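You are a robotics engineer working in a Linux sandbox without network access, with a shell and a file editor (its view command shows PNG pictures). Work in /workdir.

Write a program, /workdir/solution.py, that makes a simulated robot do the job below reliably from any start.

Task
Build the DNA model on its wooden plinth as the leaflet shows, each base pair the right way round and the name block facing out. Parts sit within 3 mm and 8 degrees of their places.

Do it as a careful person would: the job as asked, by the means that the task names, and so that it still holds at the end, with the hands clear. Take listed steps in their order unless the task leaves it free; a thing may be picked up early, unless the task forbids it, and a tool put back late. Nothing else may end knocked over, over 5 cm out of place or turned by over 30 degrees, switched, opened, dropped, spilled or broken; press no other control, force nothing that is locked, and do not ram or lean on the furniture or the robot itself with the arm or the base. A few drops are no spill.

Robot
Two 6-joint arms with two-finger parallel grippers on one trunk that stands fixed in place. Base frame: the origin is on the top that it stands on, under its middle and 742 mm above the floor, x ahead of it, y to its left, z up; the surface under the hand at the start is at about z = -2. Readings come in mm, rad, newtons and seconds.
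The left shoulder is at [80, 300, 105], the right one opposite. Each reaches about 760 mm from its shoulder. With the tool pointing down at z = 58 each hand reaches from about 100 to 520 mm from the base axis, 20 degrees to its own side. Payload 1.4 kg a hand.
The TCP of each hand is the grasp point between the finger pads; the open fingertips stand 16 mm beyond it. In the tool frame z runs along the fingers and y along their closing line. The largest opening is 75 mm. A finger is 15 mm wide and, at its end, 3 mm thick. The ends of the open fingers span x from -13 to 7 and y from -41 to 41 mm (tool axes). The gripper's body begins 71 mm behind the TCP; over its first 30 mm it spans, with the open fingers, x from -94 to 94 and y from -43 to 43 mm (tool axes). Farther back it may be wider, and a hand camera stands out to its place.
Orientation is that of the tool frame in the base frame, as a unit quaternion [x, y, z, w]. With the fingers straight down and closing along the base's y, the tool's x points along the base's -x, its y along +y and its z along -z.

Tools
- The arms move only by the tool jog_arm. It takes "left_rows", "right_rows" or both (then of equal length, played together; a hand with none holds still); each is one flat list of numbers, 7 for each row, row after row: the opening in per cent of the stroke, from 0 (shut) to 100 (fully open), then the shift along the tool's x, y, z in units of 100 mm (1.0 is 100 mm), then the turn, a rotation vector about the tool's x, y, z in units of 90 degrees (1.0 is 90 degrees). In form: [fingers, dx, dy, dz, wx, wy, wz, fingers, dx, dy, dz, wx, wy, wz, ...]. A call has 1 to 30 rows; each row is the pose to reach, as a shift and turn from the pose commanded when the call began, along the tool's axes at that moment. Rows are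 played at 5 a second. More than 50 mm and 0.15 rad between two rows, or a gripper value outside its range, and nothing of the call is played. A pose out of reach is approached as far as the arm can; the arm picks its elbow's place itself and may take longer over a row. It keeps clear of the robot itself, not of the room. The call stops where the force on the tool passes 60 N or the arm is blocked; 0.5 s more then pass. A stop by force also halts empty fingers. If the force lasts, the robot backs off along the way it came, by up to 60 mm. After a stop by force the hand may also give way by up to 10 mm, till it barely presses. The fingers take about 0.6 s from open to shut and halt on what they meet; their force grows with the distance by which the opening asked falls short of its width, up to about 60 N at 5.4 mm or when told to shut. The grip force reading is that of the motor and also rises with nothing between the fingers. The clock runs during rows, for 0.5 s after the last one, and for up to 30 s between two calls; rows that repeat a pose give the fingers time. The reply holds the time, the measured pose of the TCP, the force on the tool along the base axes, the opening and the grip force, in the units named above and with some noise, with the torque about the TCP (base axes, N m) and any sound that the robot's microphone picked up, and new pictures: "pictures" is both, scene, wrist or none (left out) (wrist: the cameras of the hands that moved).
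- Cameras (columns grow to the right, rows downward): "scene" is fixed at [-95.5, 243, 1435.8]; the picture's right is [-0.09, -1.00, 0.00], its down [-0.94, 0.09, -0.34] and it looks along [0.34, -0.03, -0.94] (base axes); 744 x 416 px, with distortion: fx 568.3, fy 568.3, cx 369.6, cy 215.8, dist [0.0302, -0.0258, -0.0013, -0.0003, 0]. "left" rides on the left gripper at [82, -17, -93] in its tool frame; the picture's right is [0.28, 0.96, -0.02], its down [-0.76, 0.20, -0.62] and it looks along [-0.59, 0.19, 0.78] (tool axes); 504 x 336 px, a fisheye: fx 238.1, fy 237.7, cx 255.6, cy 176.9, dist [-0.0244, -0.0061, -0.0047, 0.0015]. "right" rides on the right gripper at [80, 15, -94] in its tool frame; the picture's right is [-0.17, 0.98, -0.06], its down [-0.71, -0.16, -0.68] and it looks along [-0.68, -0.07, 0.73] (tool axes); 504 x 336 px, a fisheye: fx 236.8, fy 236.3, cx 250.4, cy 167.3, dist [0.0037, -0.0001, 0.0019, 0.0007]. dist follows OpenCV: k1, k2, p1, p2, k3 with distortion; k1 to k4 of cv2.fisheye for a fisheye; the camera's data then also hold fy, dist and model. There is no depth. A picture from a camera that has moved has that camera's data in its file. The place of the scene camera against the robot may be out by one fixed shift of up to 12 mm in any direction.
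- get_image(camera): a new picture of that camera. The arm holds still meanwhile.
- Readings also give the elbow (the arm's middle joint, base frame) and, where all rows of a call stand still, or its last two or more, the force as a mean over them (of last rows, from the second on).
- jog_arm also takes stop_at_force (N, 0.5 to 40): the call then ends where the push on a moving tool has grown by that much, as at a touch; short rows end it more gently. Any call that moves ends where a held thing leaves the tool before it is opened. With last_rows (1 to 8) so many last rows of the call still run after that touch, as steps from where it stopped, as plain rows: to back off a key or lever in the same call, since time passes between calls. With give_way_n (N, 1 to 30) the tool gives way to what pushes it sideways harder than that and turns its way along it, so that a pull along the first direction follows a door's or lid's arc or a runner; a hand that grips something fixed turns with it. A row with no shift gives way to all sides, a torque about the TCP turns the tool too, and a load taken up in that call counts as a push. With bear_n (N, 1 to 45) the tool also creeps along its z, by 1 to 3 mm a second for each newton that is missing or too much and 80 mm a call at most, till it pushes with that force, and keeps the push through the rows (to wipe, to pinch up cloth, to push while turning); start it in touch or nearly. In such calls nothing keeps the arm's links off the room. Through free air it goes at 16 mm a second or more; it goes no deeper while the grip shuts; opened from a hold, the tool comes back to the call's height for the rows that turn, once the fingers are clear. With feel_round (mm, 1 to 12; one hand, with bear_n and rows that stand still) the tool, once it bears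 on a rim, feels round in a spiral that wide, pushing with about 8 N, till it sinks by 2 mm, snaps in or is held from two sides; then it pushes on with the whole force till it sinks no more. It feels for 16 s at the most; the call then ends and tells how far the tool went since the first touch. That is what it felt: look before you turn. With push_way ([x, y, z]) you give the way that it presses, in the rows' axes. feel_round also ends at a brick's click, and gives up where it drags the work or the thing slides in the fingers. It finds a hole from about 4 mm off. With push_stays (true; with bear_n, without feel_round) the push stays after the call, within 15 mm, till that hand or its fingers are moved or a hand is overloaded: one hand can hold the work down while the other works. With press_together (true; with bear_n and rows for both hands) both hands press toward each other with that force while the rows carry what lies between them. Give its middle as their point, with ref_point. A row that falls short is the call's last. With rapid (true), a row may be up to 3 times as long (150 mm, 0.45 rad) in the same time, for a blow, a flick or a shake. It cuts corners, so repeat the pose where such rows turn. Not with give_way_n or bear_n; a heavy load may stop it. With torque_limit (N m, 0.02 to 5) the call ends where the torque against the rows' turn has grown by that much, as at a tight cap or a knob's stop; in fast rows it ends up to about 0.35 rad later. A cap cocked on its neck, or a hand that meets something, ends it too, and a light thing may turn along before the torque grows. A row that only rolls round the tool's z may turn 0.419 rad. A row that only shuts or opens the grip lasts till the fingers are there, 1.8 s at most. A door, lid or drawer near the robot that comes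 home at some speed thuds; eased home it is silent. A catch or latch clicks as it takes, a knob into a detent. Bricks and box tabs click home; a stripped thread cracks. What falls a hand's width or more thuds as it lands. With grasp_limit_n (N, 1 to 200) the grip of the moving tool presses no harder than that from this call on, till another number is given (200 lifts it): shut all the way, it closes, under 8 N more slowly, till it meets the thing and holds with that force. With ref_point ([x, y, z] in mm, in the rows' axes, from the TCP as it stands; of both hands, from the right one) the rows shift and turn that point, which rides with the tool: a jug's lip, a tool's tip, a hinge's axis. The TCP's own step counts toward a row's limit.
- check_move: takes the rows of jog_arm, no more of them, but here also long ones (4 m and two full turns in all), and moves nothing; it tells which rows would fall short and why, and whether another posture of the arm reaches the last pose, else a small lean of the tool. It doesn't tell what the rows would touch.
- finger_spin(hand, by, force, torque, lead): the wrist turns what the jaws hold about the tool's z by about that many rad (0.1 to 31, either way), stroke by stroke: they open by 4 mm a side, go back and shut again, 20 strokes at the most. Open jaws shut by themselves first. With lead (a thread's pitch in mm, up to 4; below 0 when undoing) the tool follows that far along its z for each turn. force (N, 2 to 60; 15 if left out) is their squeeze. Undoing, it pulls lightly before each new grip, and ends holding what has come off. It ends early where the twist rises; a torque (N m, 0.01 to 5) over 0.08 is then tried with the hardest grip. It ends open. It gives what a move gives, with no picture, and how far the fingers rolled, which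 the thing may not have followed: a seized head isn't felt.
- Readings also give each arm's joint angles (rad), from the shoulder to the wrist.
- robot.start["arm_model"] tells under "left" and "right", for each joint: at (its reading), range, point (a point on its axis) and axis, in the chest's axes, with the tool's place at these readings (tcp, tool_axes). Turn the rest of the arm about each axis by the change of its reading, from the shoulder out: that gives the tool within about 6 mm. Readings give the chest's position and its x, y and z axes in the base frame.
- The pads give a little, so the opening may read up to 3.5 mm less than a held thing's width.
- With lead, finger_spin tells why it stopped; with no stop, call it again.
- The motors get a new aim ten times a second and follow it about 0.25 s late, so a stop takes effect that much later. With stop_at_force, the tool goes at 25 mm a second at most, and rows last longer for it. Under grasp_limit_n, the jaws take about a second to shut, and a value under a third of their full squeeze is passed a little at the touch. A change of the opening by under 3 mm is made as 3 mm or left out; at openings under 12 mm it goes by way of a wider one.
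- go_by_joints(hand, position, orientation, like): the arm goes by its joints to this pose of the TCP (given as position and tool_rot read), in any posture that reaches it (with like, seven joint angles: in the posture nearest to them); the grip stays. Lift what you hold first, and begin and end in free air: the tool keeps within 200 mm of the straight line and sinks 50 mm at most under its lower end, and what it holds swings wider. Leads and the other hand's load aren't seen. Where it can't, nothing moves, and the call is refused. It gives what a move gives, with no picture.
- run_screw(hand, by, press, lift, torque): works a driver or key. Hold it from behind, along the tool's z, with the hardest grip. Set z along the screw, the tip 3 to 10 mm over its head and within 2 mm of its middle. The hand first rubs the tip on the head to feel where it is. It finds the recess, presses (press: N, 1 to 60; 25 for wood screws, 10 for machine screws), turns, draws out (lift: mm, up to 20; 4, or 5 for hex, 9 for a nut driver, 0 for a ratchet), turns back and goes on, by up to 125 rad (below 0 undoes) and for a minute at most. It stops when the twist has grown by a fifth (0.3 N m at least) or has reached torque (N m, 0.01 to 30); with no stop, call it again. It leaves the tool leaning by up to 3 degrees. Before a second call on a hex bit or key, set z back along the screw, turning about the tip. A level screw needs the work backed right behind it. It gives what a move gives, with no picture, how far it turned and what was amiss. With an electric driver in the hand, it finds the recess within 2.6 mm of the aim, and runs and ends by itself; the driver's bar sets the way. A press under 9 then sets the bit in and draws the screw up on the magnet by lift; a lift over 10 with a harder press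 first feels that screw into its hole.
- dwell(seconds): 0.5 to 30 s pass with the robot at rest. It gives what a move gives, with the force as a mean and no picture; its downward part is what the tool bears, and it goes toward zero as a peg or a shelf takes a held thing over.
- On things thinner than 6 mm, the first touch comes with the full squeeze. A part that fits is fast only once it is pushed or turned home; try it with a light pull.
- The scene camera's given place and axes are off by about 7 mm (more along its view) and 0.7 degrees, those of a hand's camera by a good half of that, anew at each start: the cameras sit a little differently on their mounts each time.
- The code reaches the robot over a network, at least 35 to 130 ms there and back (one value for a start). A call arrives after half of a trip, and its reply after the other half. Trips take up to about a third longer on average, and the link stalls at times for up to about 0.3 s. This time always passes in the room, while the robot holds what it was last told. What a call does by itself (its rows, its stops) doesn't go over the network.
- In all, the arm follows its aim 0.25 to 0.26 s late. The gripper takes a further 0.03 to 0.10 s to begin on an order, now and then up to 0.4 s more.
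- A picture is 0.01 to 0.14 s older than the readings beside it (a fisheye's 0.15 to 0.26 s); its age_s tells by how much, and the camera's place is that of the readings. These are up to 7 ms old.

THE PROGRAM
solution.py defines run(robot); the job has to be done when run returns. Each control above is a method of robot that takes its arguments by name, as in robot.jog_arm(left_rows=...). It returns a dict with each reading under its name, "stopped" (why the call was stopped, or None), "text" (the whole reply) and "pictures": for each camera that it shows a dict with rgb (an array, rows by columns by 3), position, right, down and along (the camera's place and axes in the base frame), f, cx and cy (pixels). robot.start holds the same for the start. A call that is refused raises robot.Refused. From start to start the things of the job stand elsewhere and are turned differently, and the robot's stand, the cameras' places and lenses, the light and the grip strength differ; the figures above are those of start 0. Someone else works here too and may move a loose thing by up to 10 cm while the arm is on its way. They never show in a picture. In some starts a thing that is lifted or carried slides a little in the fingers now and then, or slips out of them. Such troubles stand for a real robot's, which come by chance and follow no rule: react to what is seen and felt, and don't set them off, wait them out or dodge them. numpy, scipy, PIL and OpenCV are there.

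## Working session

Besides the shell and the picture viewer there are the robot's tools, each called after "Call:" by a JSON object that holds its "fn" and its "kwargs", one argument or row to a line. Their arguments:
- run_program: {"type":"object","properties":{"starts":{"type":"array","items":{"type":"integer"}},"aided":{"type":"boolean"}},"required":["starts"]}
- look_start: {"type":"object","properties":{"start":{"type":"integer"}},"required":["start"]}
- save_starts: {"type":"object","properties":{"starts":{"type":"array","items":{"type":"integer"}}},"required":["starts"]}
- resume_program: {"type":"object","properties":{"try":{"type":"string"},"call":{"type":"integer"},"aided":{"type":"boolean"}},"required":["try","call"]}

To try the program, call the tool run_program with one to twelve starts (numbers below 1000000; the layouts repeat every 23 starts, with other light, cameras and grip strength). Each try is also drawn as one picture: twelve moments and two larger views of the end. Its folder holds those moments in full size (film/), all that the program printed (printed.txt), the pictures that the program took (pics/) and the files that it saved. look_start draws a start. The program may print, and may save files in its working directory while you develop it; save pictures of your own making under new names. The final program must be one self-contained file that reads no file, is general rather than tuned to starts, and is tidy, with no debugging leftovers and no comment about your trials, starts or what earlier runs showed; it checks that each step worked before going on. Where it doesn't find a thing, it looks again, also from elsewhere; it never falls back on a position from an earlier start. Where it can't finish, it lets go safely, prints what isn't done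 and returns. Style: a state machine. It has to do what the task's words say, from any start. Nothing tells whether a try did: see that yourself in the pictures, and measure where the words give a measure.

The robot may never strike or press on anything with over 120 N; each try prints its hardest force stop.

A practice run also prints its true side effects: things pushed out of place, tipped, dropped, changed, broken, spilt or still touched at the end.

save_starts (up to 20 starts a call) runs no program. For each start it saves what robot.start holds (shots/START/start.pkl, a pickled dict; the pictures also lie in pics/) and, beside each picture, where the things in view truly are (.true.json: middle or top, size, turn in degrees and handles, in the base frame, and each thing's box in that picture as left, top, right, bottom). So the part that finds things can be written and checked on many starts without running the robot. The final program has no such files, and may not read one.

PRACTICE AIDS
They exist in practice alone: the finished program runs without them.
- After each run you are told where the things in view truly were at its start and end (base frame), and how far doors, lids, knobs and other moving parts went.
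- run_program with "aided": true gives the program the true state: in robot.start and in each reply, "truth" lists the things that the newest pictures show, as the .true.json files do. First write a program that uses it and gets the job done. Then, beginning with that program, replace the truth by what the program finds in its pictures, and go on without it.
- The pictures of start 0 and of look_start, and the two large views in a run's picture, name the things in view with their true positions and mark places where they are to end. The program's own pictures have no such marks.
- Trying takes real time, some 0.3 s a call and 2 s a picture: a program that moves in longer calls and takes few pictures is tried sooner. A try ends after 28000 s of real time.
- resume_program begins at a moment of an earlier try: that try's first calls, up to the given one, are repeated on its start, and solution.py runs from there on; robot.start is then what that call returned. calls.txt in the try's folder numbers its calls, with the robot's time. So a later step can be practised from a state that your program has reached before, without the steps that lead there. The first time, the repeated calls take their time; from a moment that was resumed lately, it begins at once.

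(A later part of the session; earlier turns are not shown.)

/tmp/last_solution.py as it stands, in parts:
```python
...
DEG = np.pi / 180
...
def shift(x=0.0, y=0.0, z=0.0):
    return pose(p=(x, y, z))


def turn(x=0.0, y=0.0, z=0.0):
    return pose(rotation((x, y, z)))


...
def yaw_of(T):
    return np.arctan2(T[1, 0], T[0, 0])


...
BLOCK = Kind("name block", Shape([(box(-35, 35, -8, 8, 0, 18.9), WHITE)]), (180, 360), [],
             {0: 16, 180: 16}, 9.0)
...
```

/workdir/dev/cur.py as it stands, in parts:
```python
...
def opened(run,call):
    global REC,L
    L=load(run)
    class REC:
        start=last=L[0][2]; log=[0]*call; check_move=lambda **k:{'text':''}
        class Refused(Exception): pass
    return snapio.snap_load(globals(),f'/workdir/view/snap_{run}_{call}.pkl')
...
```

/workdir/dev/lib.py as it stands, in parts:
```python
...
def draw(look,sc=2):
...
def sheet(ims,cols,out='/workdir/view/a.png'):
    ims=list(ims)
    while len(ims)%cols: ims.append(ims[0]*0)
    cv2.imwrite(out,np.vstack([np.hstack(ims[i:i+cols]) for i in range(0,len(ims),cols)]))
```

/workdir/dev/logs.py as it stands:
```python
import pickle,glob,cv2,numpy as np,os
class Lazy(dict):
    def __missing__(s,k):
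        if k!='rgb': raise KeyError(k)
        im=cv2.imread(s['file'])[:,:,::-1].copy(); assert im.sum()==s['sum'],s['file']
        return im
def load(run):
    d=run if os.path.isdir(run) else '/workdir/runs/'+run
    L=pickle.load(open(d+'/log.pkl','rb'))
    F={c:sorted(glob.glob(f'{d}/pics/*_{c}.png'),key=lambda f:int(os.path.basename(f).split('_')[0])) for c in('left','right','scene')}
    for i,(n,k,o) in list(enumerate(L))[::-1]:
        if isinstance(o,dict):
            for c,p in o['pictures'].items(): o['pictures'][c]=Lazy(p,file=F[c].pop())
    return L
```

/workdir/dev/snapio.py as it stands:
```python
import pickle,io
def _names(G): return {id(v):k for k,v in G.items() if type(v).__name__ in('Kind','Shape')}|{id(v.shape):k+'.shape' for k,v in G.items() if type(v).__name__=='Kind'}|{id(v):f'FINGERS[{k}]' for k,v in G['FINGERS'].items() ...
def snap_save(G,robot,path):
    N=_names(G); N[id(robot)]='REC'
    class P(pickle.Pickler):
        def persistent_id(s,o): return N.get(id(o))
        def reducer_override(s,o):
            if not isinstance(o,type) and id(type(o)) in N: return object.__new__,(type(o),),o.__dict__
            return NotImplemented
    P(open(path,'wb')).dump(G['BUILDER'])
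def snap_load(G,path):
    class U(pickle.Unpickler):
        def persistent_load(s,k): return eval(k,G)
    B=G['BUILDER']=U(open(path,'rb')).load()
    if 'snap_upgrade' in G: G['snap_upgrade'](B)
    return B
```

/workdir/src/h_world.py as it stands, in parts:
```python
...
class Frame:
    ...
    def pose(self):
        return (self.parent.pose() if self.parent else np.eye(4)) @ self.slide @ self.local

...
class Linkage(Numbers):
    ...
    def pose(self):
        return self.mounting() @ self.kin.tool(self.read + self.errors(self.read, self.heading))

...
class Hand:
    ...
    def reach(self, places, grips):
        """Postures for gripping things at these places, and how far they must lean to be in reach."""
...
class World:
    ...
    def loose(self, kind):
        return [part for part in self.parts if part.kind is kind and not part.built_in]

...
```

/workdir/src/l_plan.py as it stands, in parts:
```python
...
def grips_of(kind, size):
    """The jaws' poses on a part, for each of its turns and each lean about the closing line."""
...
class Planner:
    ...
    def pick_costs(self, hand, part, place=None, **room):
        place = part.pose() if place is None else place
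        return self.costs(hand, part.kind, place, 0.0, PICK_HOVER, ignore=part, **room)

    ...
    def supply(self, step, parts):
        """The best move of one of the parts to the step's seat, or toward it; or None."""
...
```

```bash
cd /workdir && cat src/n_machine.py; cat dev/rec.py dev/cur.py dev/mk.sh dev/keep.sh
```

```text
# ---------------------------------------------------------------------------
# The state machine
# ---------------------------------------------------------------------------


class Builder:
    """Each state is a method that does one thing, checks it and returns the next state."""

    MOST_SETBACKS, MOST_SEARCHES, MOST_MOVES = 10, 14, 90
    PRESSES = (26, 35, 45, 45)

    def __init__(self, robot):
        self.robot, self.body = robot, Body(robot)
        self.world = self.body.world
        self.planner = Planner(self.world)
        self.steps = leaflet_steps(STRAND)
        self.move, self.no_block_at, self.model_in_doubt = None, [], False
        self.setbacks = self.searches = self.moves = self.presses = 0

    def run(self):
        state = self.survey
        while state:
            try:
                state = state()
            except (Setback, self.robot.Refused) as trouble:
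                print("Setback:", trouble)
                self.setbacks += 1
                state = self.recover if self.setbacks <= self.MOST_SETBACKS + 4 else self.finish

    # -- Finding things ------------------------------------------------------

    def survey(self):
        """Both hands look over the table from high up."""
        body, world = self.body, self.world
        for hand in body.hands:
            hand.arm.get_in_step()
        for view in ((35, 300, 200, 16), (-35, 300, 200, 16), (-50, 170, 160, 4), (0, 170, 160, 4),
                     (50, 170, 160, 4)):
            body.perform({hand: [(posture, FULL_GAP) for posture in hand.arm.paced([hand.overview(*view)], 38)]
                          for hand in body.hands}, look=True)
        world.leaflet = find_leaflet(world, body.looks)
        for look in body.looks:
            world.curiosity *= 1 - 0.7 * body.view_merits(look.hand, look.camera()[None], self.cells(), UP, 330)[0]
        self.look_for_block(body.looks)
        return self.choose

    def cells(self):
        return np.c_[self.world.cells, np.full(len(self.world.cells), self.world.floor)]

    def look_for_block(self, looks):
        place = find_block(self.world, looks, self.no_block_at)
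        if place is not None:
            block = self.world.add(BLOCK, place)
            self.world.belief.forget(block, spread((2.5, 2.5, 0.1), (0.1, 0.1, 3)))

    def missing(self):
        """The kinds of which fewer loose parts are known than the open steps need."""
        wanted = [PLINTH] + [step.kind for step in self.steps if not step.part]
        return [kind for kind in KINDS if len(self.world.loose(kind)) < wanted.count(kind)]

    def search(self):
        """One more look at the table, where a missing part is most likely."""
        self.searches += 1
        self.world.curiosity *= 1 - 0.7 * self.body.view(self.cells(), UP, self.world.curiosity, 330)
        if BLOCK in self.missing():
            self.look_for_block(self.body.looks[-1 - min(self.searches, 3):])
        return self.choose

    def read_lettering(self, block):
        """Looks at one of the block's long sides; returns that side and whether the name is on it."""
        for _ in range(3):
            normals = np.outer((-1, 1), block.pose()[:3, 1])
            self.body.view(block.pose()[:3, 3] + 8 * normals + 10 * UP, normals, np.ones(2), 190)
            if block not in self.world.parts:
                break
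            if self.body.sees(block):
                side, named = lettering(self.body.looks[-1], block)
                if named is not None:
                    return side, named
        return None, False

    def find_front(self):
        """Finds out which side of the name block bears the name, and makes that its -y side."""
        block = self.world.handled = self.world.loose(BLOCK)[0]
        side, named = self.read_lettering(block)
        if side is None:
            self.no_block_at.append(block.pose()[:2, 3])
            self.give_up_on(block)
        if named == (side > 0):
            block.put(block.parent, block.local @ turn(z=np.pi), spread((1, 1, 0.1), (0.1, 0.1, 1)))
        block.turn_known = True
        return self.choose

    def confirm(self, part):
        """Makes sure that a part is where it is believed to be, if need be by looking from elsewhere."""
        for _ in range(2):
            if part in self.world.parts and not self.body.sees(part):
                self.body.view(self.world.top_of(part)[None, :3, 3], UP, np.ones(1), 190)
        if not self.body.sees(part):
            self.give_up_on(part)

    def give_up_on(self, part):
        if part in self.world.parts:
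            self.world.lose(part)
        raise Setback("the %s is not where it was" % part.kind.name)

    # -- Deciding ------------------------------------------------------------

    def choose(self):
        """Decides on the next move toward the first open step of the leaflet."""
        world, planner = self.world, self.planner
        step = next((step for step in self.steps if not step.part), None)
        if self.setbacks > self.MOST_SETBACKS or self.moves > self.MOST_MOVES:
            return self.finish
        if step is None or self.model_in_doubt:
            return self.inspect
        parts = world.loose(step.kind)
        needed_now = not (parts and world.plinth)
        if self.missing() and self.searches < (self.MOST_SEARCHES if needed_now else 2):
            return self.search
        if needed_now:
            print("The %s was not found." % (step.kind if world.plinth else PLINTH).name)
            return self.finish
        if step.kind is BLOCK and not parts[0].turn_known:
            return self.find_front
        if step.snug and parts[0].parent is world.plinth and parts[0].turn_known:
            return self.bring_thumb
        hemmed = planner.hemmed_in()
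        urgent = ([part for part in parts if part.parent is world.plinth]
                  or [part for part in parts if part in hemmed])
        self.move = planner.supply(step, urgent) if urgent else None
        if step.under and step.under.under:
            for part in hemmed:
                self.move = self.move or (planner.clear_away(part) if part.relays < 2 else None)
        self.move = self.move or planner.supply(step, parts)
        if not self.move:
            raise Setback("no hand can bring %s to its place" % step.name)
        self.moves += 1
        return self.approach

    # -- Taking a part -------------------------------------------------------

    def approach(self):
        """Brings the open jaws down around the part, by sight."""
        body, move = self.body, self.move
        hand, part = move.hand, move.part
        body.make_way_for(hand)
        self.world.handled = part
        hover, low = hand.reach(np.array([shift(z=PICK_HOVER) @ part.pose(), part.pose()]), move.grip)[0]
        if not body.set_out(hand, hover, move.width + JAW_PLAY, look=True, onward=[low]):
            hand.troubles.append(hand.bound_for)
            return self.choose
        for tolerance in (0.0, 2.0, 2.2, 2.5, 3.2):
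            if not body.sees(part):
                self.give_up_on(part)
            off = (hand.jaws.pose() @ inverse(move.grip) - part.pose())[:3, 3]
            DEBUG("approach", off)
            if np.linalg.norm(off[:2]) < 1.4 * tolerance and abs(off[2]) < tolerance:
                return self.grasp
            way = [shift(z=z) @ part.pose() for z in (0.8 * off[2], 0.1 * off[2], 0.0)]
            body.glide(hand, way, move.grip, 6, look=True)
        raise Setback("the jaws do not get around the %s" % part.kind.name)

    def holds(self):
        return abs(self.move.hand.arm.gap + 1 - self.move.width) < 3.5

    def grasp(self):
        """Shuts the jaws, checks the width between them and lifts."""
        move = self.move
        hand, part = move.hand, move.part
        in_jaws = inverse(hand.jaws.pose()) @ part.pose()
        planned = inverse(move.grip)
        self.body.set_jaws(hand, 0.0)
        if not self.holds():
            raise Setback("the jaws did not shut on the %s" % part.kind.name)
        # The pads centre the part and square it with themselves.
        lean = rotation_vector(in_jaws[:3, :3] @ planned[:3, :3].T)[1]
        in_jaws = pose(turn(y=lean) @ planned, in_jaws[:3, 3] * (1, 0, 1))
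        part.put(hand.jaws, in_jaws @ turn(z=move.twin_turn), spread(0.7, 0.7))
        self.body.rise(hand, PICK_HOVER)
        return self.carry if part.turn_known else self.find_slot

    def find_slot(self):
        """Shows the cap's underside to the other hand's camera, to learn how its slot lies."""
        hand, cap = self.move.hand, self.move.part
        for _ in range(4):
            self.body.present(hand, cap)
            yaw, match = slot_in(self.body.looks[-1], cap)
            DEBUG("slot", yaw / DEG, match)
            self.body.make_way_for(hand)
            if match > 0.6:
                cap.put(hand.jaws, cap.local @ turn(z=yaw), spread(0.7, 0.7))
                self.move.spot, cap.turn_known = self.move.spot @ turn(z=yaw), True
                return self.carry
        raise Setback("the slot in the cap does not show")

    # -- Putting it in its place ---------------------------------------------

    def goal(self):
        step = self.move.step
        return seat_of(self.world, step) @ shift(z=step.snug * self.world.size) if step else self.move.spot

    def entry(self):
        return self.move.step.entry * self.world.size

    def offset(self):
        """The twist from the goal to the part."""
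        off = to_twist(inverse(self.goal()) @ self.move.part.pose())
        off[5] = wrap(off[5], self.move.part.kind.fit_symmetry)
        return off

    def check_load(self):
        if not self.holds():
            raise Setback("the %s has slipped out of the fingers" % self.move.part.kind.name)

    def model(self):
        return [self.world.plinth] + [step.part for step in self.steps if step.part]

    def sees_seat(self):
        return any(map(self.body.sees, self.model()[-2:]))

    def steer(self, offsets, step, look=False, touching=False):
        """Takes the held part through poses relative to its goal."""
        if touching:
            self.world.jolt(1.0)
        self.body.glide(self.move.hand, [self.goal() @ T for T in offsets], inverse(self.move.part.local),
                        step, look, touching)

    def carry(self):
        """Takes the part over its goal, and checks that both are as expected."""
        body, move = self.body, self.move
        height = self.entry() + SEAT_HOVER if move.step else PICK_HOVER
        for higher in (0, 10, 20):
            posture, lean = move.hand.reach(shift(z=height + higher) @ self.goal(), inverse(move.part.local))
            if lean == np.inf:
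                raise Setback("the %s cannot be put down with this grip" % move.part.kind.name)
            body.travel(move.hand, posture, look=True)
            self.check_load()
            if np.linalg.norm(self.offset()[:2]) > 12:
                continue
            if not move.step:
                return self.set_down
            if body.sees(move.part) and self.sees_seat():
                return self.align
        self.model_in_doubt = not self.sees_seat()
        raise Setback("the %s and its place do not show as they should" % move.part.kind.name)

    def set_down(self):
        """Stands the part on the table, to be taken again."""
        move = self.move
        beads = carried(move.spot[None], move.part.shape.beads(8) * self.world.size)
        if Room(self.world, move.hand).clearance(beads, 5)[0] < 5:
            raise Setback("the spot for the %s is no longer free" % move.part.kind.name)
        self.steer([shift(z=6), shift(z=2), shift(z=-1.5)], 5)
        move.part.relays += 1
        T = move.part.pose()
        move.part.put(self.world.table, shift(*T[:2, 3]) @ turn(z=yaw_of(T)),
                      spread((1, 1, 0.1), (0.1, 0.1, 1.5)))
        self.let_go()
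        return self.choose

    def align(self):
        """Centres the part just above its seat, by sight."""
        tolerance = 0.5 if self.move.part.kind is BLOCK else 0.9
        for gap in (3.5, 2.5, 2.0, 2.0):
            self.steer([shift(z=self.entry() + gap)], 4, look=True)
            self.check_load()
            off = self.offset()
            DEBUG("align", off)
            miss = np.abs(off[[0, 1, 5]] / (1, 1, 1.2 * DEG)).max() if self.body.sees(self.move.part) else np.inf
            if miss < tolerance:
                break
        if miss > 5:
            raise Setback("the %s does not come to hang over its seat" % self.move.part.kind.name)
        return self.insert

    def insert(self):
        """Lowers the part with a light push, and eases it about where it catches."""
        move = self.move
        # Every further attempt comes down a little differently.
        miss = from_twist(self.body.chance.normal(0, spread((0.4, 0.4, 0), (0, 0, 1))) * min(move.attempts, 2))
        move.attempts += 1
        if move.part.kind is CAP:
            # The cap's shadow on its seat would pass for a slide in the fingers.
            self.world.handled = None
        self.steer([miss @ shift(z=self.entry() + 1), miss @ shift(z=self.entry() - 4)], 1.5)
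        catches = 0
        for _ in range(8):
            height = self.offset()[2]
            aim = max(height - 7, -3.0)
            self.steer([shift(z=aim)], 2, look=aim < -2, touching=True)
            DEBUG("insert", aim, self.offset())
            if self.offset()[2] < 1.3 and aim < -2:
                return self.release
            if self.offset()[2] > height - 2:
                catches += 1
                if catches > 2:
                    break
                angles = np.arange(10) * np.pi / 4
                circle = [shift(1.8 * catches * np.cos(a), 1.8 * catches * np.sin(a), aim + 2)
                          @ turn(z=1.5 * catches * DEG * np.sin(1.5 * a)) for a in angles]
                self.steer(circle + [shift(z=aim + 2)], 4, look=True, touching=True)
        if move.step.snug:
            # It may have bound already, and would then lift the top rung with it.
            return self.release
        self.steer([shift(z=self.entry() + 8)], 3, look=True, touching=True)
        if move.attempts >= 4:
            raise Setback("%s does not go home" % move.step.name)
        return self.align

    def let_go(self):
        self.body.set_jaws(self.move.hand, self.move.width + JAW_PLAY)
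        self.body.rise(self.move.hand, PICK_HOVER - 6, look=True)
        self.confirm(self.move.part)

    def release(self):
        """Lets go, and checks from above that the part sits in its place."""
        step, part, plinth = self.move.step, self.move.part, self.world.plinth
        part.put(plinth, inverse(plinth.pose()) @ self.goal(),
                 spread((0.7, 0.7, 0.5 + step.snug / 4), (0.4, 0.4, 1.2)))
        self.let_go()
        off = self.offset()
        DEBUG("released", off, part.local[:2, 3])
        if step.snug:
            return self.bring_thumb
        if np.abs(off[:3]).max() > 2.0 or np.linalg.norm(off[3:]) > 5 * DEG:
            raise Setback("%s does not sit right" % step.name)
        return self.tick_off

    def bring_thumb(self):
        """Brings a level hand over the cap, to press it as a thumb would: that cannot buckle the helix."""
        cap = self.world.loose(CAP)[0]
        move = self.move = self.planner.thumb(self.steps[-1], cap, max(self.PRESSES))
        self.body.make_way_for(move.hand)
        self.body.travel(move.hand, move.hand.reach(self.world.top_of(cap, PICK_HOVER), move.grip)[0], 0.0, look=True)
        return self.press

    def press(self):
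        """Presses the cap, harder each time, and sees from the side how far it has gone."""
        body, world, move = self.body, self.world, self.move
        hand, cap = move.hand, move.part
        force = self.PRESSES[min(self.presses, len(self.PRESSES) - 1)] - 4
        self.presses += 1
        body.glide(hand, [world.top_of(cap, 8)], move.grip, 5, look=True)
        body.glide(hand, [world.top_of(cap)], move.grip, 2)
        body.push(hand, (1, 2, 3, 4))
        off = (hand.jaws.pose() @ inverse(move.grip) - world.top_of(cap))[:3, 3]
        DEBUG("thumb on", off, hand.arm.force)
        bears = np.abs(off[:2]).max() < 4 and off[2] > -7
        body.push(hand, np.r_[np.linspace(2, force, 13), force, np.linspace(force, -4, 13)] if bears else (-2, -4))
        world.belief.loosen(cap, spread((0.3, 0.3, 3), 0.3))
        body.glide(hand, [world.top_of(cap, 20)], move.grip, 6, look=True)
        height = to_twist(inverse(seat_of(world, move.step)) @ cap.pose())[2]
        DEBUG("insert", height)
        last = self.presses >= len(self.PRESSES)
        if not body.sees(cap):
            self.confirm(cap)
            raise Setback("the cap's gap does not show")
        if height < (2.6 if last else 1.3):
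            return self.tick_off
        if height > move.step.snug + 1.5 and self.presses > 1:
            cap.turn_known, self.presses = False, 0
            raise Setback("the cap's slot does not take the peg")
        return self.finish if last else self.press

    def tick_off(self):
        self.move.step.part, self.move.part.built_in = self.move.part, True
        self.move, self.setbacks, self.searches = None, 0, 0
        return self.choose

    # -- Setbacks and the end ------------------------------------------------

    def recover(self):
        """Gets the hand into free air; what it still holds is stood on the table to start afresh."""
        move, world = self.move, self.world
        if move is None:
            return self.search
        hand, part = move.hand, move.part
        hand.troubles.append(hand.bound_for)
        if world.load_of(hand) and self.holds():
            self.body.rise(hand, 20, look=True)
            move.step, move.spot = None, self.planner.refuge(hand, part)
            return self.carry
        if world.load_of(hand):
            world.lose(part)
        self.move = None
        self.body.set_jaws(hand, move.width + JAW_PLAY)
        self.body.rise(hand, PICK_HOVER, look=True)
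        return self.choose

    def inspect(self):
        """Looks at the model from two sides. Steps whose parts have come off it are open again."""
        body, world = self.body, self.world
        world.jolt(3.0 if self.model_in_doubt else 0.5)
        evidence = dict.fromkeys(self.model(), 0.0)
        around = about(2, np.arange(0, 360, 30) * DEG) @ unit(np.array([2, 0, 1]))
        points = np.repeat([world.top_of(part)[:3, 3] for part in evidence], len(around), axis=0)
        weights = np.ones(len(points))
        for _ in range(2):
            weights *= 1 - body.view(points, np.resize(around, points.shape), weights, 280)
            for part in evidence:
                evidence[part] += body.looks[-1].evidence(part)
        DEBUG("inspect", np.round(list(evidence.values())).astype(int).tolist())
        self.model_in_doubt = max(evidence.values()) <= 0
        if self.model_in_doubt:
            raise Setback("the plinth is not where it was")
        for step in [step for step in reversed(self.steps) if step.part]:
            if evidence[step.part] > -10:
                break
            world.lose(step.part)
            step.part, self.presses = None, 0
        return self.finish if self.steps[-1].part else self.choose

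    def faults(self):
        """What is not as the leaflet shows it."""
        for step in self.steps:
            if not step.part:
                yield "%s is not in" % step.name
                continue
            off = to_twist(inverse(sized(step.place, self.world.size)) @ step.part.local)
            mm, degrees = np.linalg.norm(off[:3]), np.linalg.norm(off[3:]) / DEG
            DEBUG("final", step.name, off) if mm > 1.5 or degrees > 3 else 0
            if mm > 3 or degrees > 8:
                yield "%s sits %.1f mm and %.0f degrees off" % (step.name, mm, degrees)

    def finish(self):
        """Puts down what is still held, takes the hands clear and tells what is not done."""
        try:
            for hand in filter(self.world.load_of, self.body.hands):
                self.body.put_down_here(hand)
            self.body.make_way_for(None)
        except (Setback, self.robot.Refused) as trouble:
            print("The hands stay where they are:", trouble)
        faults = list(self.faults())
        print("Not done: %s." % "; ".join(faults) if faults else "The model is built.")


def run(robot):
    Builder(robot).run()


import pickle, traceback, time
np.set_printoptions(precision=2,suppress=True,linewidth=200)
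def DEBUG(*a):
    f=lambda x: f'{x[:3]} {x[3:]/DEG}' if isinstance(x,np.ndarray) and x.shape==(6,) else f'{x:.2f}' if isinstance(x,float) else x
    x=''
    if a[0] in('approach','align','insert','released'):
        m=BUILDER.move; lk=BUILDER.body.looks[-1]; q=lambda p:(lambda f:f'{f.quality:.2f}/{f.count}' if f else '-')(lk.fits.get(p) or lk.misfits.get(p))+'!'*(p not in lk.fits)
        x=f'F {m.hand.arm.force} q {q(m.part)} {q(m.step.under.part if m.step and m.step.under else BUILDER.world.plinth)}'
    print(f'  [{len(REC.log)-1}]',*map(f,a),x)
def _wrap(cls,name,before):
    old=getattr(cls,name)
    def new(self,*a,**k): before(self,*a,**k); return old(self,*a,**k)
    setattr(cls,name,new)
def _b(s): global BUILDER; BUILDER=s
_wrap(Builder,'run',_b)
def _a(s):
    m=s.move; G=m.grip
    print(f'[{len(REC.log)-1}] t={REC.last["clock"]:.0f} MOVE',m.hand.arm.side,m.part.kind.name,m.part.pose()[:3,3].round(),'->',m.step.name if m.step else m.spot[:2,3].round(),f'w {m.width:.1f} lean {np.arcsin(G[2,0])/DEG:.0f}')
_wrap(Builder,'approach',_a)
_wrap(World,'lose',lambda s,p:DEBUG('LOSE',p.kind.name,p.pose()[:3,3].round(),p.sightings))
_wrap(World,'add',lambda s,k,T,*a:len(REC.log)>8 and DEBUG('ADD',k.name,T[:3,3].round(),tilt_of(T)/DEG))
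_wrap(Builder,'search',lambda s:DEBUG('SEARCH',[k.name for k in s.missing()]))
class Rec:
    def __init__(s,robot):
        s.r=robot; s.log=[]; s.start=robot.start; s.Refused=robot.Refused; s.add('start',{},robot.start); s.last=robot.start
    def add(s,n,k,o):
        if isinstance(o,dict): o={**o,'pictures':{c:{a:b for a,b in p.items() if a!='rgb'}|{'sum':int(np.asarray(p['rgb']).sum())} for c,p in (o.get('pictures') or {}).items()}}
        s.log.append((n,k,o))
    def __getattr__(s,n):
        def f(**k):
            try: o=getattr(s.r,n)(**k)
            except s.Refused as e:
                s.add(n,k,str(e)); print('REFUSED',n,e); raise
            s.add(n,k,o)
            if 'clock' in o: s.last=o
            if o.get('stopped'): print('STOPPED',len(s.log)-1,o['stopped'])
            for l in o.get('text','').split('\n'):
                if not l.startswith(('clock','left_','right_','chest','left joints','right joints')) and '.png' not in l and l.strip() and not l.startswith(('stop','every row')): print('  TEXT',len(s.log)-1,l[:200])
            return o
        return f
_run=run
def run(robot):
    global REC
    import sys
    REC=R=Rec(robot); so=sys.stdout; sys.stdout=f=open('trace.txt','w')
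    try: _run(R)
    except Exception: print(traceback.format_exc())
    finally: pickle.dump(R.log,open('log.pkl','wb')); sys.stdout=so; f.close()
    L=open('trace.txt').read().split('\n'); print(sum('MOVE' in l for l in L),'moves',sum('Setback' in l for l in L),'setbacks;',L[-2][:70])
# exec this: current source + helpers to load snapshots and feed logged calls
import os,sys,glob,time,io
os.environ['OMP_NUM_THREADS']=os.environ['OPENBLAS_NUM_THREADS']='1'
sys.path.insert(0,'/workdir/dev')
from logs import load
import snapio
for f in sorted(glob.glob('/workdir/src/*.py'))+['/workdir/dev/rec.py','/workdir/dev/upgrade.py']: exec(compile(open(f).read(),f,'exec'))
_s=open('/workdir/dev/lib.py').read(); exec(_s[_s.index('def draw'):])
def opened(run,call):
    global REC,L
    L=load(run)
    class REC:
        start=last=L[0][2]; log=[0]*call; check_move=lambda **k:{'text':''}
        class Refused(Exception): pass
    return snapio.snap_load(globals(),f'/workdir/view/snap_{run}_{call}.pkl')
def feed(B,i):
    n,k,o=L[i]; REC.log=[0]*(i+1); look=None
    if n=='check_move': return
    for h in B.world.hands:
        a=h.arm; old=a.read; a.note(o); a.lag=(a.lag+a.read-old).clip(-a.STICKING,a.STICKING); a.aim=a.read; h.follow()
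        if a.side in o['pictures']: look=Look(B.world,h,o['pictures'][a.side]); B.body.looks.append(look)
    return look
cd /workdir; cat src/*.py dev/rec.py > solution.py; python -c "import ast;ast.parse(open('solution.py').read())"; cp solution.py /tmp/last_solution.py
cd /workdir; n=$(ls runs | tail -1 | cut -d_ -f1); for d in runs/${n}_*; do cp -n solution.py $d/; done; echo $n
```

```bash
cd /workdir && cat dev/ed.py dev/upgrade.py dev/snap.py; sed -n '/def draw/,$p' dev/lib.py; cat > /tmp/t1.py <<'E'
exec(open('dev/cur.py').read())
B=opened('022_start49',10)
w=B.world; blk=w.loose(BLOCK)[0]; print(blk.pose()[:3,3],yaw_of(blk.pose())/DEG, w.leaflet[0][:3,3],yaw_of(w.leaflet[0])/DEG,w.leaflet[1:])
h=w.hands[1]
places=np.array([shift(z=z)@blk.pose() for z in (2,0,34)])[:,None,None]
p,l=h.reach(places,grips_of(BLOCK,w.size))
print((l[1]/DEG).round()); print((l[2]/DEG).round()); print(p[1,...,5].round(1))
print(B.planner.pick_costs(h,blk))
E
python /tmp/t1.py
```

```text
def sub(p,a,b,n=1):
    p='/workdir/src/'+p if '/' not in p else p
    import glob
    p=glob.glob(p+'*')[0]; s=open(p).read()
    assert s.count(a)>=1,(p,a)
    assert n==0 or s.count(a)==n,(p,a,s.count(a))
    open(p,'w').write(s.replace(a,b))
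def between(p,a,b,new):
    import glob
    p=glob.glob('/workdir/src/'+p+'*')[0]; s=open(p).read()
    assert s.count(a)==1,(p,a,s.count(a))
    i=s.index(a); j=s.index(b,i+1) if b else len(s)
    open(p,'w').write(s[:i]+new+s[j:])
def snap_upgrade(B): pass
# snap.py RUN call...: pickles the Builder as it is just before each of these calls is made
import sys,io; sys.path.insert(0,'/workdir/dev')
import replay as rp, snapio, os
run=sys.argv[1]; calls=list(map(int,sys.argv[2:])); GG={}
old=rp.Replay.__getattr__
def ga(s,n):
    f=old(s,n)
    def g(**k):
        if s.i+1 in calls: snapio.snap_save(GG['G'],s,f'/workdir/view/snap_{os.path.basename(run)}_{s.i+1}.pkl')
        return f(**k)
    return g
rp.Replay.__getattr__=ga; sys.stdout=io.StringIO()
rp.replay(run,upto=max(calls)-1,hook=lambda G,R,l:GG.update(G=G))
def draw(look,sc=2):
    import os
    pic=look.picture
    im=cv2.resize((np.sqrt(pic.rgb[:,:,::-1].clip(0,9))*220).clip(0,255).astype(np.uint8),None,fx=sc,fy=sc,interpolation=cv2.INTER_CUBIC)
    txt=[]
    for f,c in [(f,(0,0,255)) for k,f in look.misfits.items() if k not in look.fits]+[(f,(0,255,0)) for f in look.fits.values()]:
        if not f.count: continue
        for u,m in zip(pic.pixels(apply(f.pose,f.outline.points)),f.matched):
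            x,y=((u+.5)*sc).astype(int); im[max(y-1,0):y+1,max(x-1,0):x+1]=c if m else (255,0,255)
        txt.append((pic.pixels(f.pose[:3,3]),f'{f.quality:.2f}',c))
    im=im[::-1,::-1].copy()
    for u,t,c in txt: cv2.putText(im,t,tuple(((pic.size-u)*sc).astype(int)+(8,14)),0,.4,(0,0,0),1)
    if os.environ.get('CROP'): h,w=im.shape[:2]; im=im[int(h*.17):int(h*.9),int(w*.3):int(w*.75)]
    return im
def sheet(ims,cols,out='/workdir/view/a.png'):
    ims=list(ims)
    while len(ims)%cols: ims.append(ims[0]*0)
    cv2.imwrite(out,np.vstack([np.hstack(ims[i:i+cols]) for i in range(0,len(ims),cols)]))
[ 564.83 -386.06   -7.28] 89.12813494414065 [ 549.52 -260.28   -7.58] 12.680176136150488 (np.float64(1.1077193990086367), np.float64(0.21732419690982036))
[[inf  8.  6.  4.  2.  1.  0.  0.  0.  0.  0.  0.  0.  0.  0.  0.  0.  0.  0.]
 [ 0.  0.  0.  0.  0.  0.  0.  0.  0.  0.  1.  2.  3.  4.  6.  8. 10. 14. 16.]]
[[inf 12. 10.  8.  6.  4.  3.  2.  1.  0.  0.  0.  0.  0.  0.  0.  0.  0.  0.]
 [ 0.  0.  0.  0.  0.  0.  0.  1.  2.  2.  4.  4.  6.  8. 10. 12. 14. 16. 18.]]
[[-2.1 -2.  -1.9 -1.9 -1.8 -1.8 -1.8 -1.7 -1.7 -1.7 -1.6 -1.6 -1.6 -1.5 -1.5 -1.5 -1.4 -1.4 -1.4]
 [ 1.6  1.6  1.5  1.5  1.5  1.4  1.4  1.4  1.3  1.3  1.3  1.2  1.2  1.2  1.1  1.1  1.1  1.   1. ]]
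[[inf inf inf inf inf inf inf inf inf inf inf inf inf inf inf inf inf inf inf]
 [inf inf inf inf inf inf inf inf inf inf inf inf inf inf inf inf inf inf inf]]
```

```bash
cd /workdir && grep -v "^  TEXT" runs/022_start49/trace.txt | cut -c1-150 | head -40; ls runs/022_start49 runs/022_start49/pics | head -50
```

```text
  [7] block guess [ 564. -385.] 0.05 
  [7] block guess [ 619.5 -550. ] 0.03 
  [7] block guess [ 564.  -254.5] 0.01 
  [7] block guess [ 25.5 194. ] 0.01 
  [7] block guess [ 156.  -830.5] 0.00 
  [7] block guess [ 51. 167.] -0.01 
  [9] lettering 1.00 0.01 1.00 [  0.17 174.82 106.93] 
  [9] direct cost inf ideal 0.75 
  [9] direct cost inf ideal 0.75 
Setback: no hand can bring name block to its place
  [9] SEARCH [] 
  [11] direct cost inf ideal 0.75 
  [11] direct cost inf ideal 0.75 
Setback: no hand can bring name block to its place
  [11] SEARCH [] 
  [15] direct cost inf ideal 0.75 
  [15] direct cost inf ideal 0.75 
Setback: no hand can bring name block to its place
  [15] SEARCH [] 
  [17] direct cost inf ideal 0.75 
  [17] direct cost inf ideal 0.75 
Setback: no hand can bring name block to its place
  [17] SEARCH [] 
  [19] direct cost inf ideal 0.75 
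  [19] direct cost inf ideal 0.75 
Setback: no hand can bring name block to its place
  [19] SEARCH [] 
  [23] direct cost inf ideal 0.75 
  [23] direct cost inf ideal 0.75 
Setback: no hand can bring name block to its place
  [23] SEARCH [] 
  [25] slid name block 0.36 0.45 [ 2.55 -4.    0.01] [-0.01  0.    4.49] 
  [25] direct cost inf ideal 0.76 
  [25] direct cost inf ideal 0.76 
Setback: no hand can bring name block to its place
  [25] SEARCH [] 
  [27] direct cost inf ideal 0.75 
  [27] direct cost inf ideal 0.75 
Setback: no hand can bring name block to its place
  [27] SEARCH [] 
runs/022_start49:
calls.txt
film
film.png
log.pkl
pics
printed.txt
solution.py
trace.txt

runs/022_start49/pics:
000_left.json
000_left.png
000_right.json
000_right.png
000_scene.json
000_scene.png
003_left.json
003_left.png
003_right.json
003_right.png
005_left.json
005_left.png
005_right.json
005_right.png
006_left.json
006_left.png
006_right.json
006_right.png
008_left.json
008_left.png
008_right.json
008_right.png
009_left.json
009_left.png
009_right.json
009_right.png
012_right.json
012_right.png
015_right.json
015_right.png
020_left.json
020_left.png
023_left.json
023_left.png
026_left.json
026_left.png
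031_right.json
031_right.png
034_right.json
```

```bash
cd /workdir && cat > /tmp/t1.py <<'E'
exec(open('dev/cur.py').read())
B=opened('022_start49',10)
R=[l for l in B.body.looks if l.hand.arm.side=='right']
print(len(R))
sheet([draw(l,1.3) for l in R[:3]+R[-1:]],2)
E
python /tmp/t1.py; cat dev/surv2.py
```

```text
7
# surv2.py RUN...: replays the survey with the current solution; compares with truth
import sys,time; sys.path.insert(0,'/workdir/dev')
from replay import *
out=sys.stdout
for run in sys.argv[1:]:
    sys.stdout=open('/dev/null','w'); first=[]
    def hook(G,R,lk):
        if lk.world.plinth: first.append(R.i)
    t=time.time(); G=replay(run,'/workdir/solution.py',7,hook=hook); W=G['W']
    T=[x for e in G['REC'].L[:8] for x in e[2].get('truth',[]) if 'plinth' in x['name']]
    P=W.plinth; e=P and T and (np.round(P.pose()[:2,3]-T[0]['centre'][:2]).tolist(),round((np.degrees(G['yaw_of'](P.pose()))-T[0]['yaw']+180)%360-180))
    print(run[-7:],[len(W.loose(k)) for k in G['KINDS']],first[:1],e,'%.0fs'%(time.time()-t),file=out,flush=True)
```

View /workdir/view/a.png

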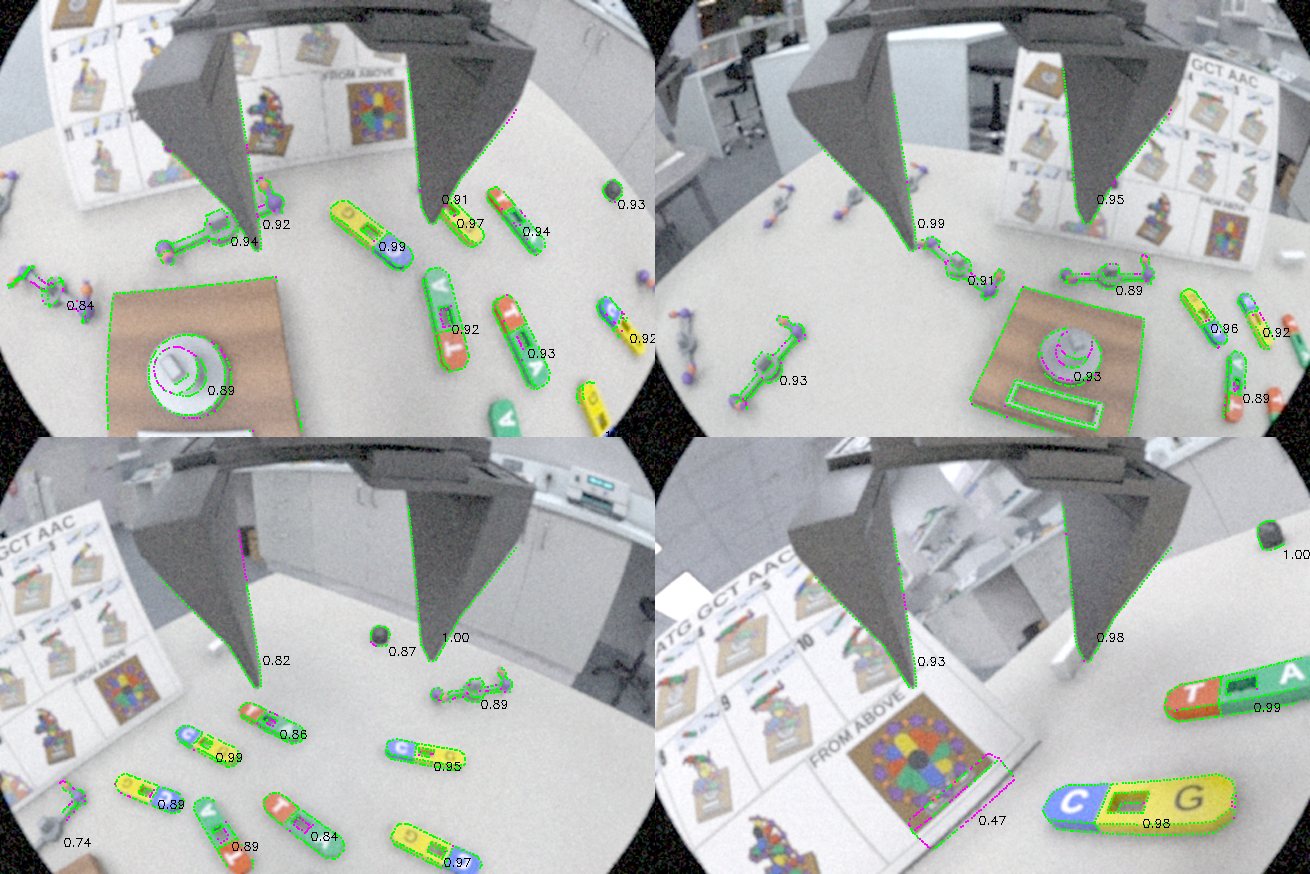

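```bash
cd /workdir; cat > /tmp/t1.py <<'E'
exec(open('dev/cur.py').read())
B=opened('022_start49',10)
w=B.world; blk=w.loose(BLOCK)[0]; blk.local=shift(619.5,-550)@turn(z=108*DEG)
h=w.hands[1]
places=np.array([shift(z=z)@blk.pose() for z in (2,0,34)])[:,None,None]
p,l=h.reach(places,grips_of(BLOCK,w.size))
print((l[1]/DEG).round()); print((l[2]/DEG).round()); print(p[1,...,5].round(1))
print(B.planner.pick_costs(h,blk))
blk.turn_known=True
m=B.planner.supply(B.steps[0],[blk]); print(m and m.spot)
import json,glob
# nearest part to the leaflet's foot in the saved starts
for s in range(23):
    T=[]
    for f in glob.glob(f'shots/{s}/pics/*.true.json'):
        d=json.load(open(f)); T+=d if isinstance(d,list) else d.get('things',[])
    if s==0: print({t['name'] for t in T}); print(T[0])
E
python /tmp/t1.py
```

```text
[[inf inf inf inf inf inf inf inf inf inf inf inf inf inf inf inf inf inf inf]
 [ 0.  0.  4.  8. 10. 14. 16. 20. 24. inf inf inf inf inf inf inf inf inf inf]]
[[inf inf inf inf inf inf inf inf inf inf inf inf inf inf inf inf inf inf inf]
 [ 0.  2.  6. 10. 12. 16. 20. 22. inf inf inf inf inf inf inf inf inf inf inf]]
[[-2.6 -2.6 -2.5 -2.5 -2.4 -2.4 -2.4 -2.3 -2.3 -2.3 -2.3 -2.2 -2.2 -2.2 -2.2 -2.2 -2.2 -2.2 -2.3]
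 [ 0.8  0.8  0.8  0.8  0.8  0.8  0.8  0.8  0.8  0.8  0.7  0.7  0.7  0.7  0.6  0.6  0.6  0.5  0.5]]
[[inf inf inf inf inf inf inf inf inf inf inf inf inf inf inf inf inf inf inf]
 [inf inf inf inf inf inf inf inf inf inf inf inf inf inf inf inf inf inf inf]]
  [9] direct cost inf ideal 0.75 
None
{'model plinth', 'yellow and blue base pair', 'name block', 'green and red base pair', 'backbone rung'}
{'name': 'model plinth', 'centre': [342.0, 211.0, 24.0], 'size': [138.0, 138.0, 52.0], 'yaw': -99.0, 'tilt': 0, 'foot_top_z': [-2.0, 50.0], 'box': [335, 219, 388, 275]}
```

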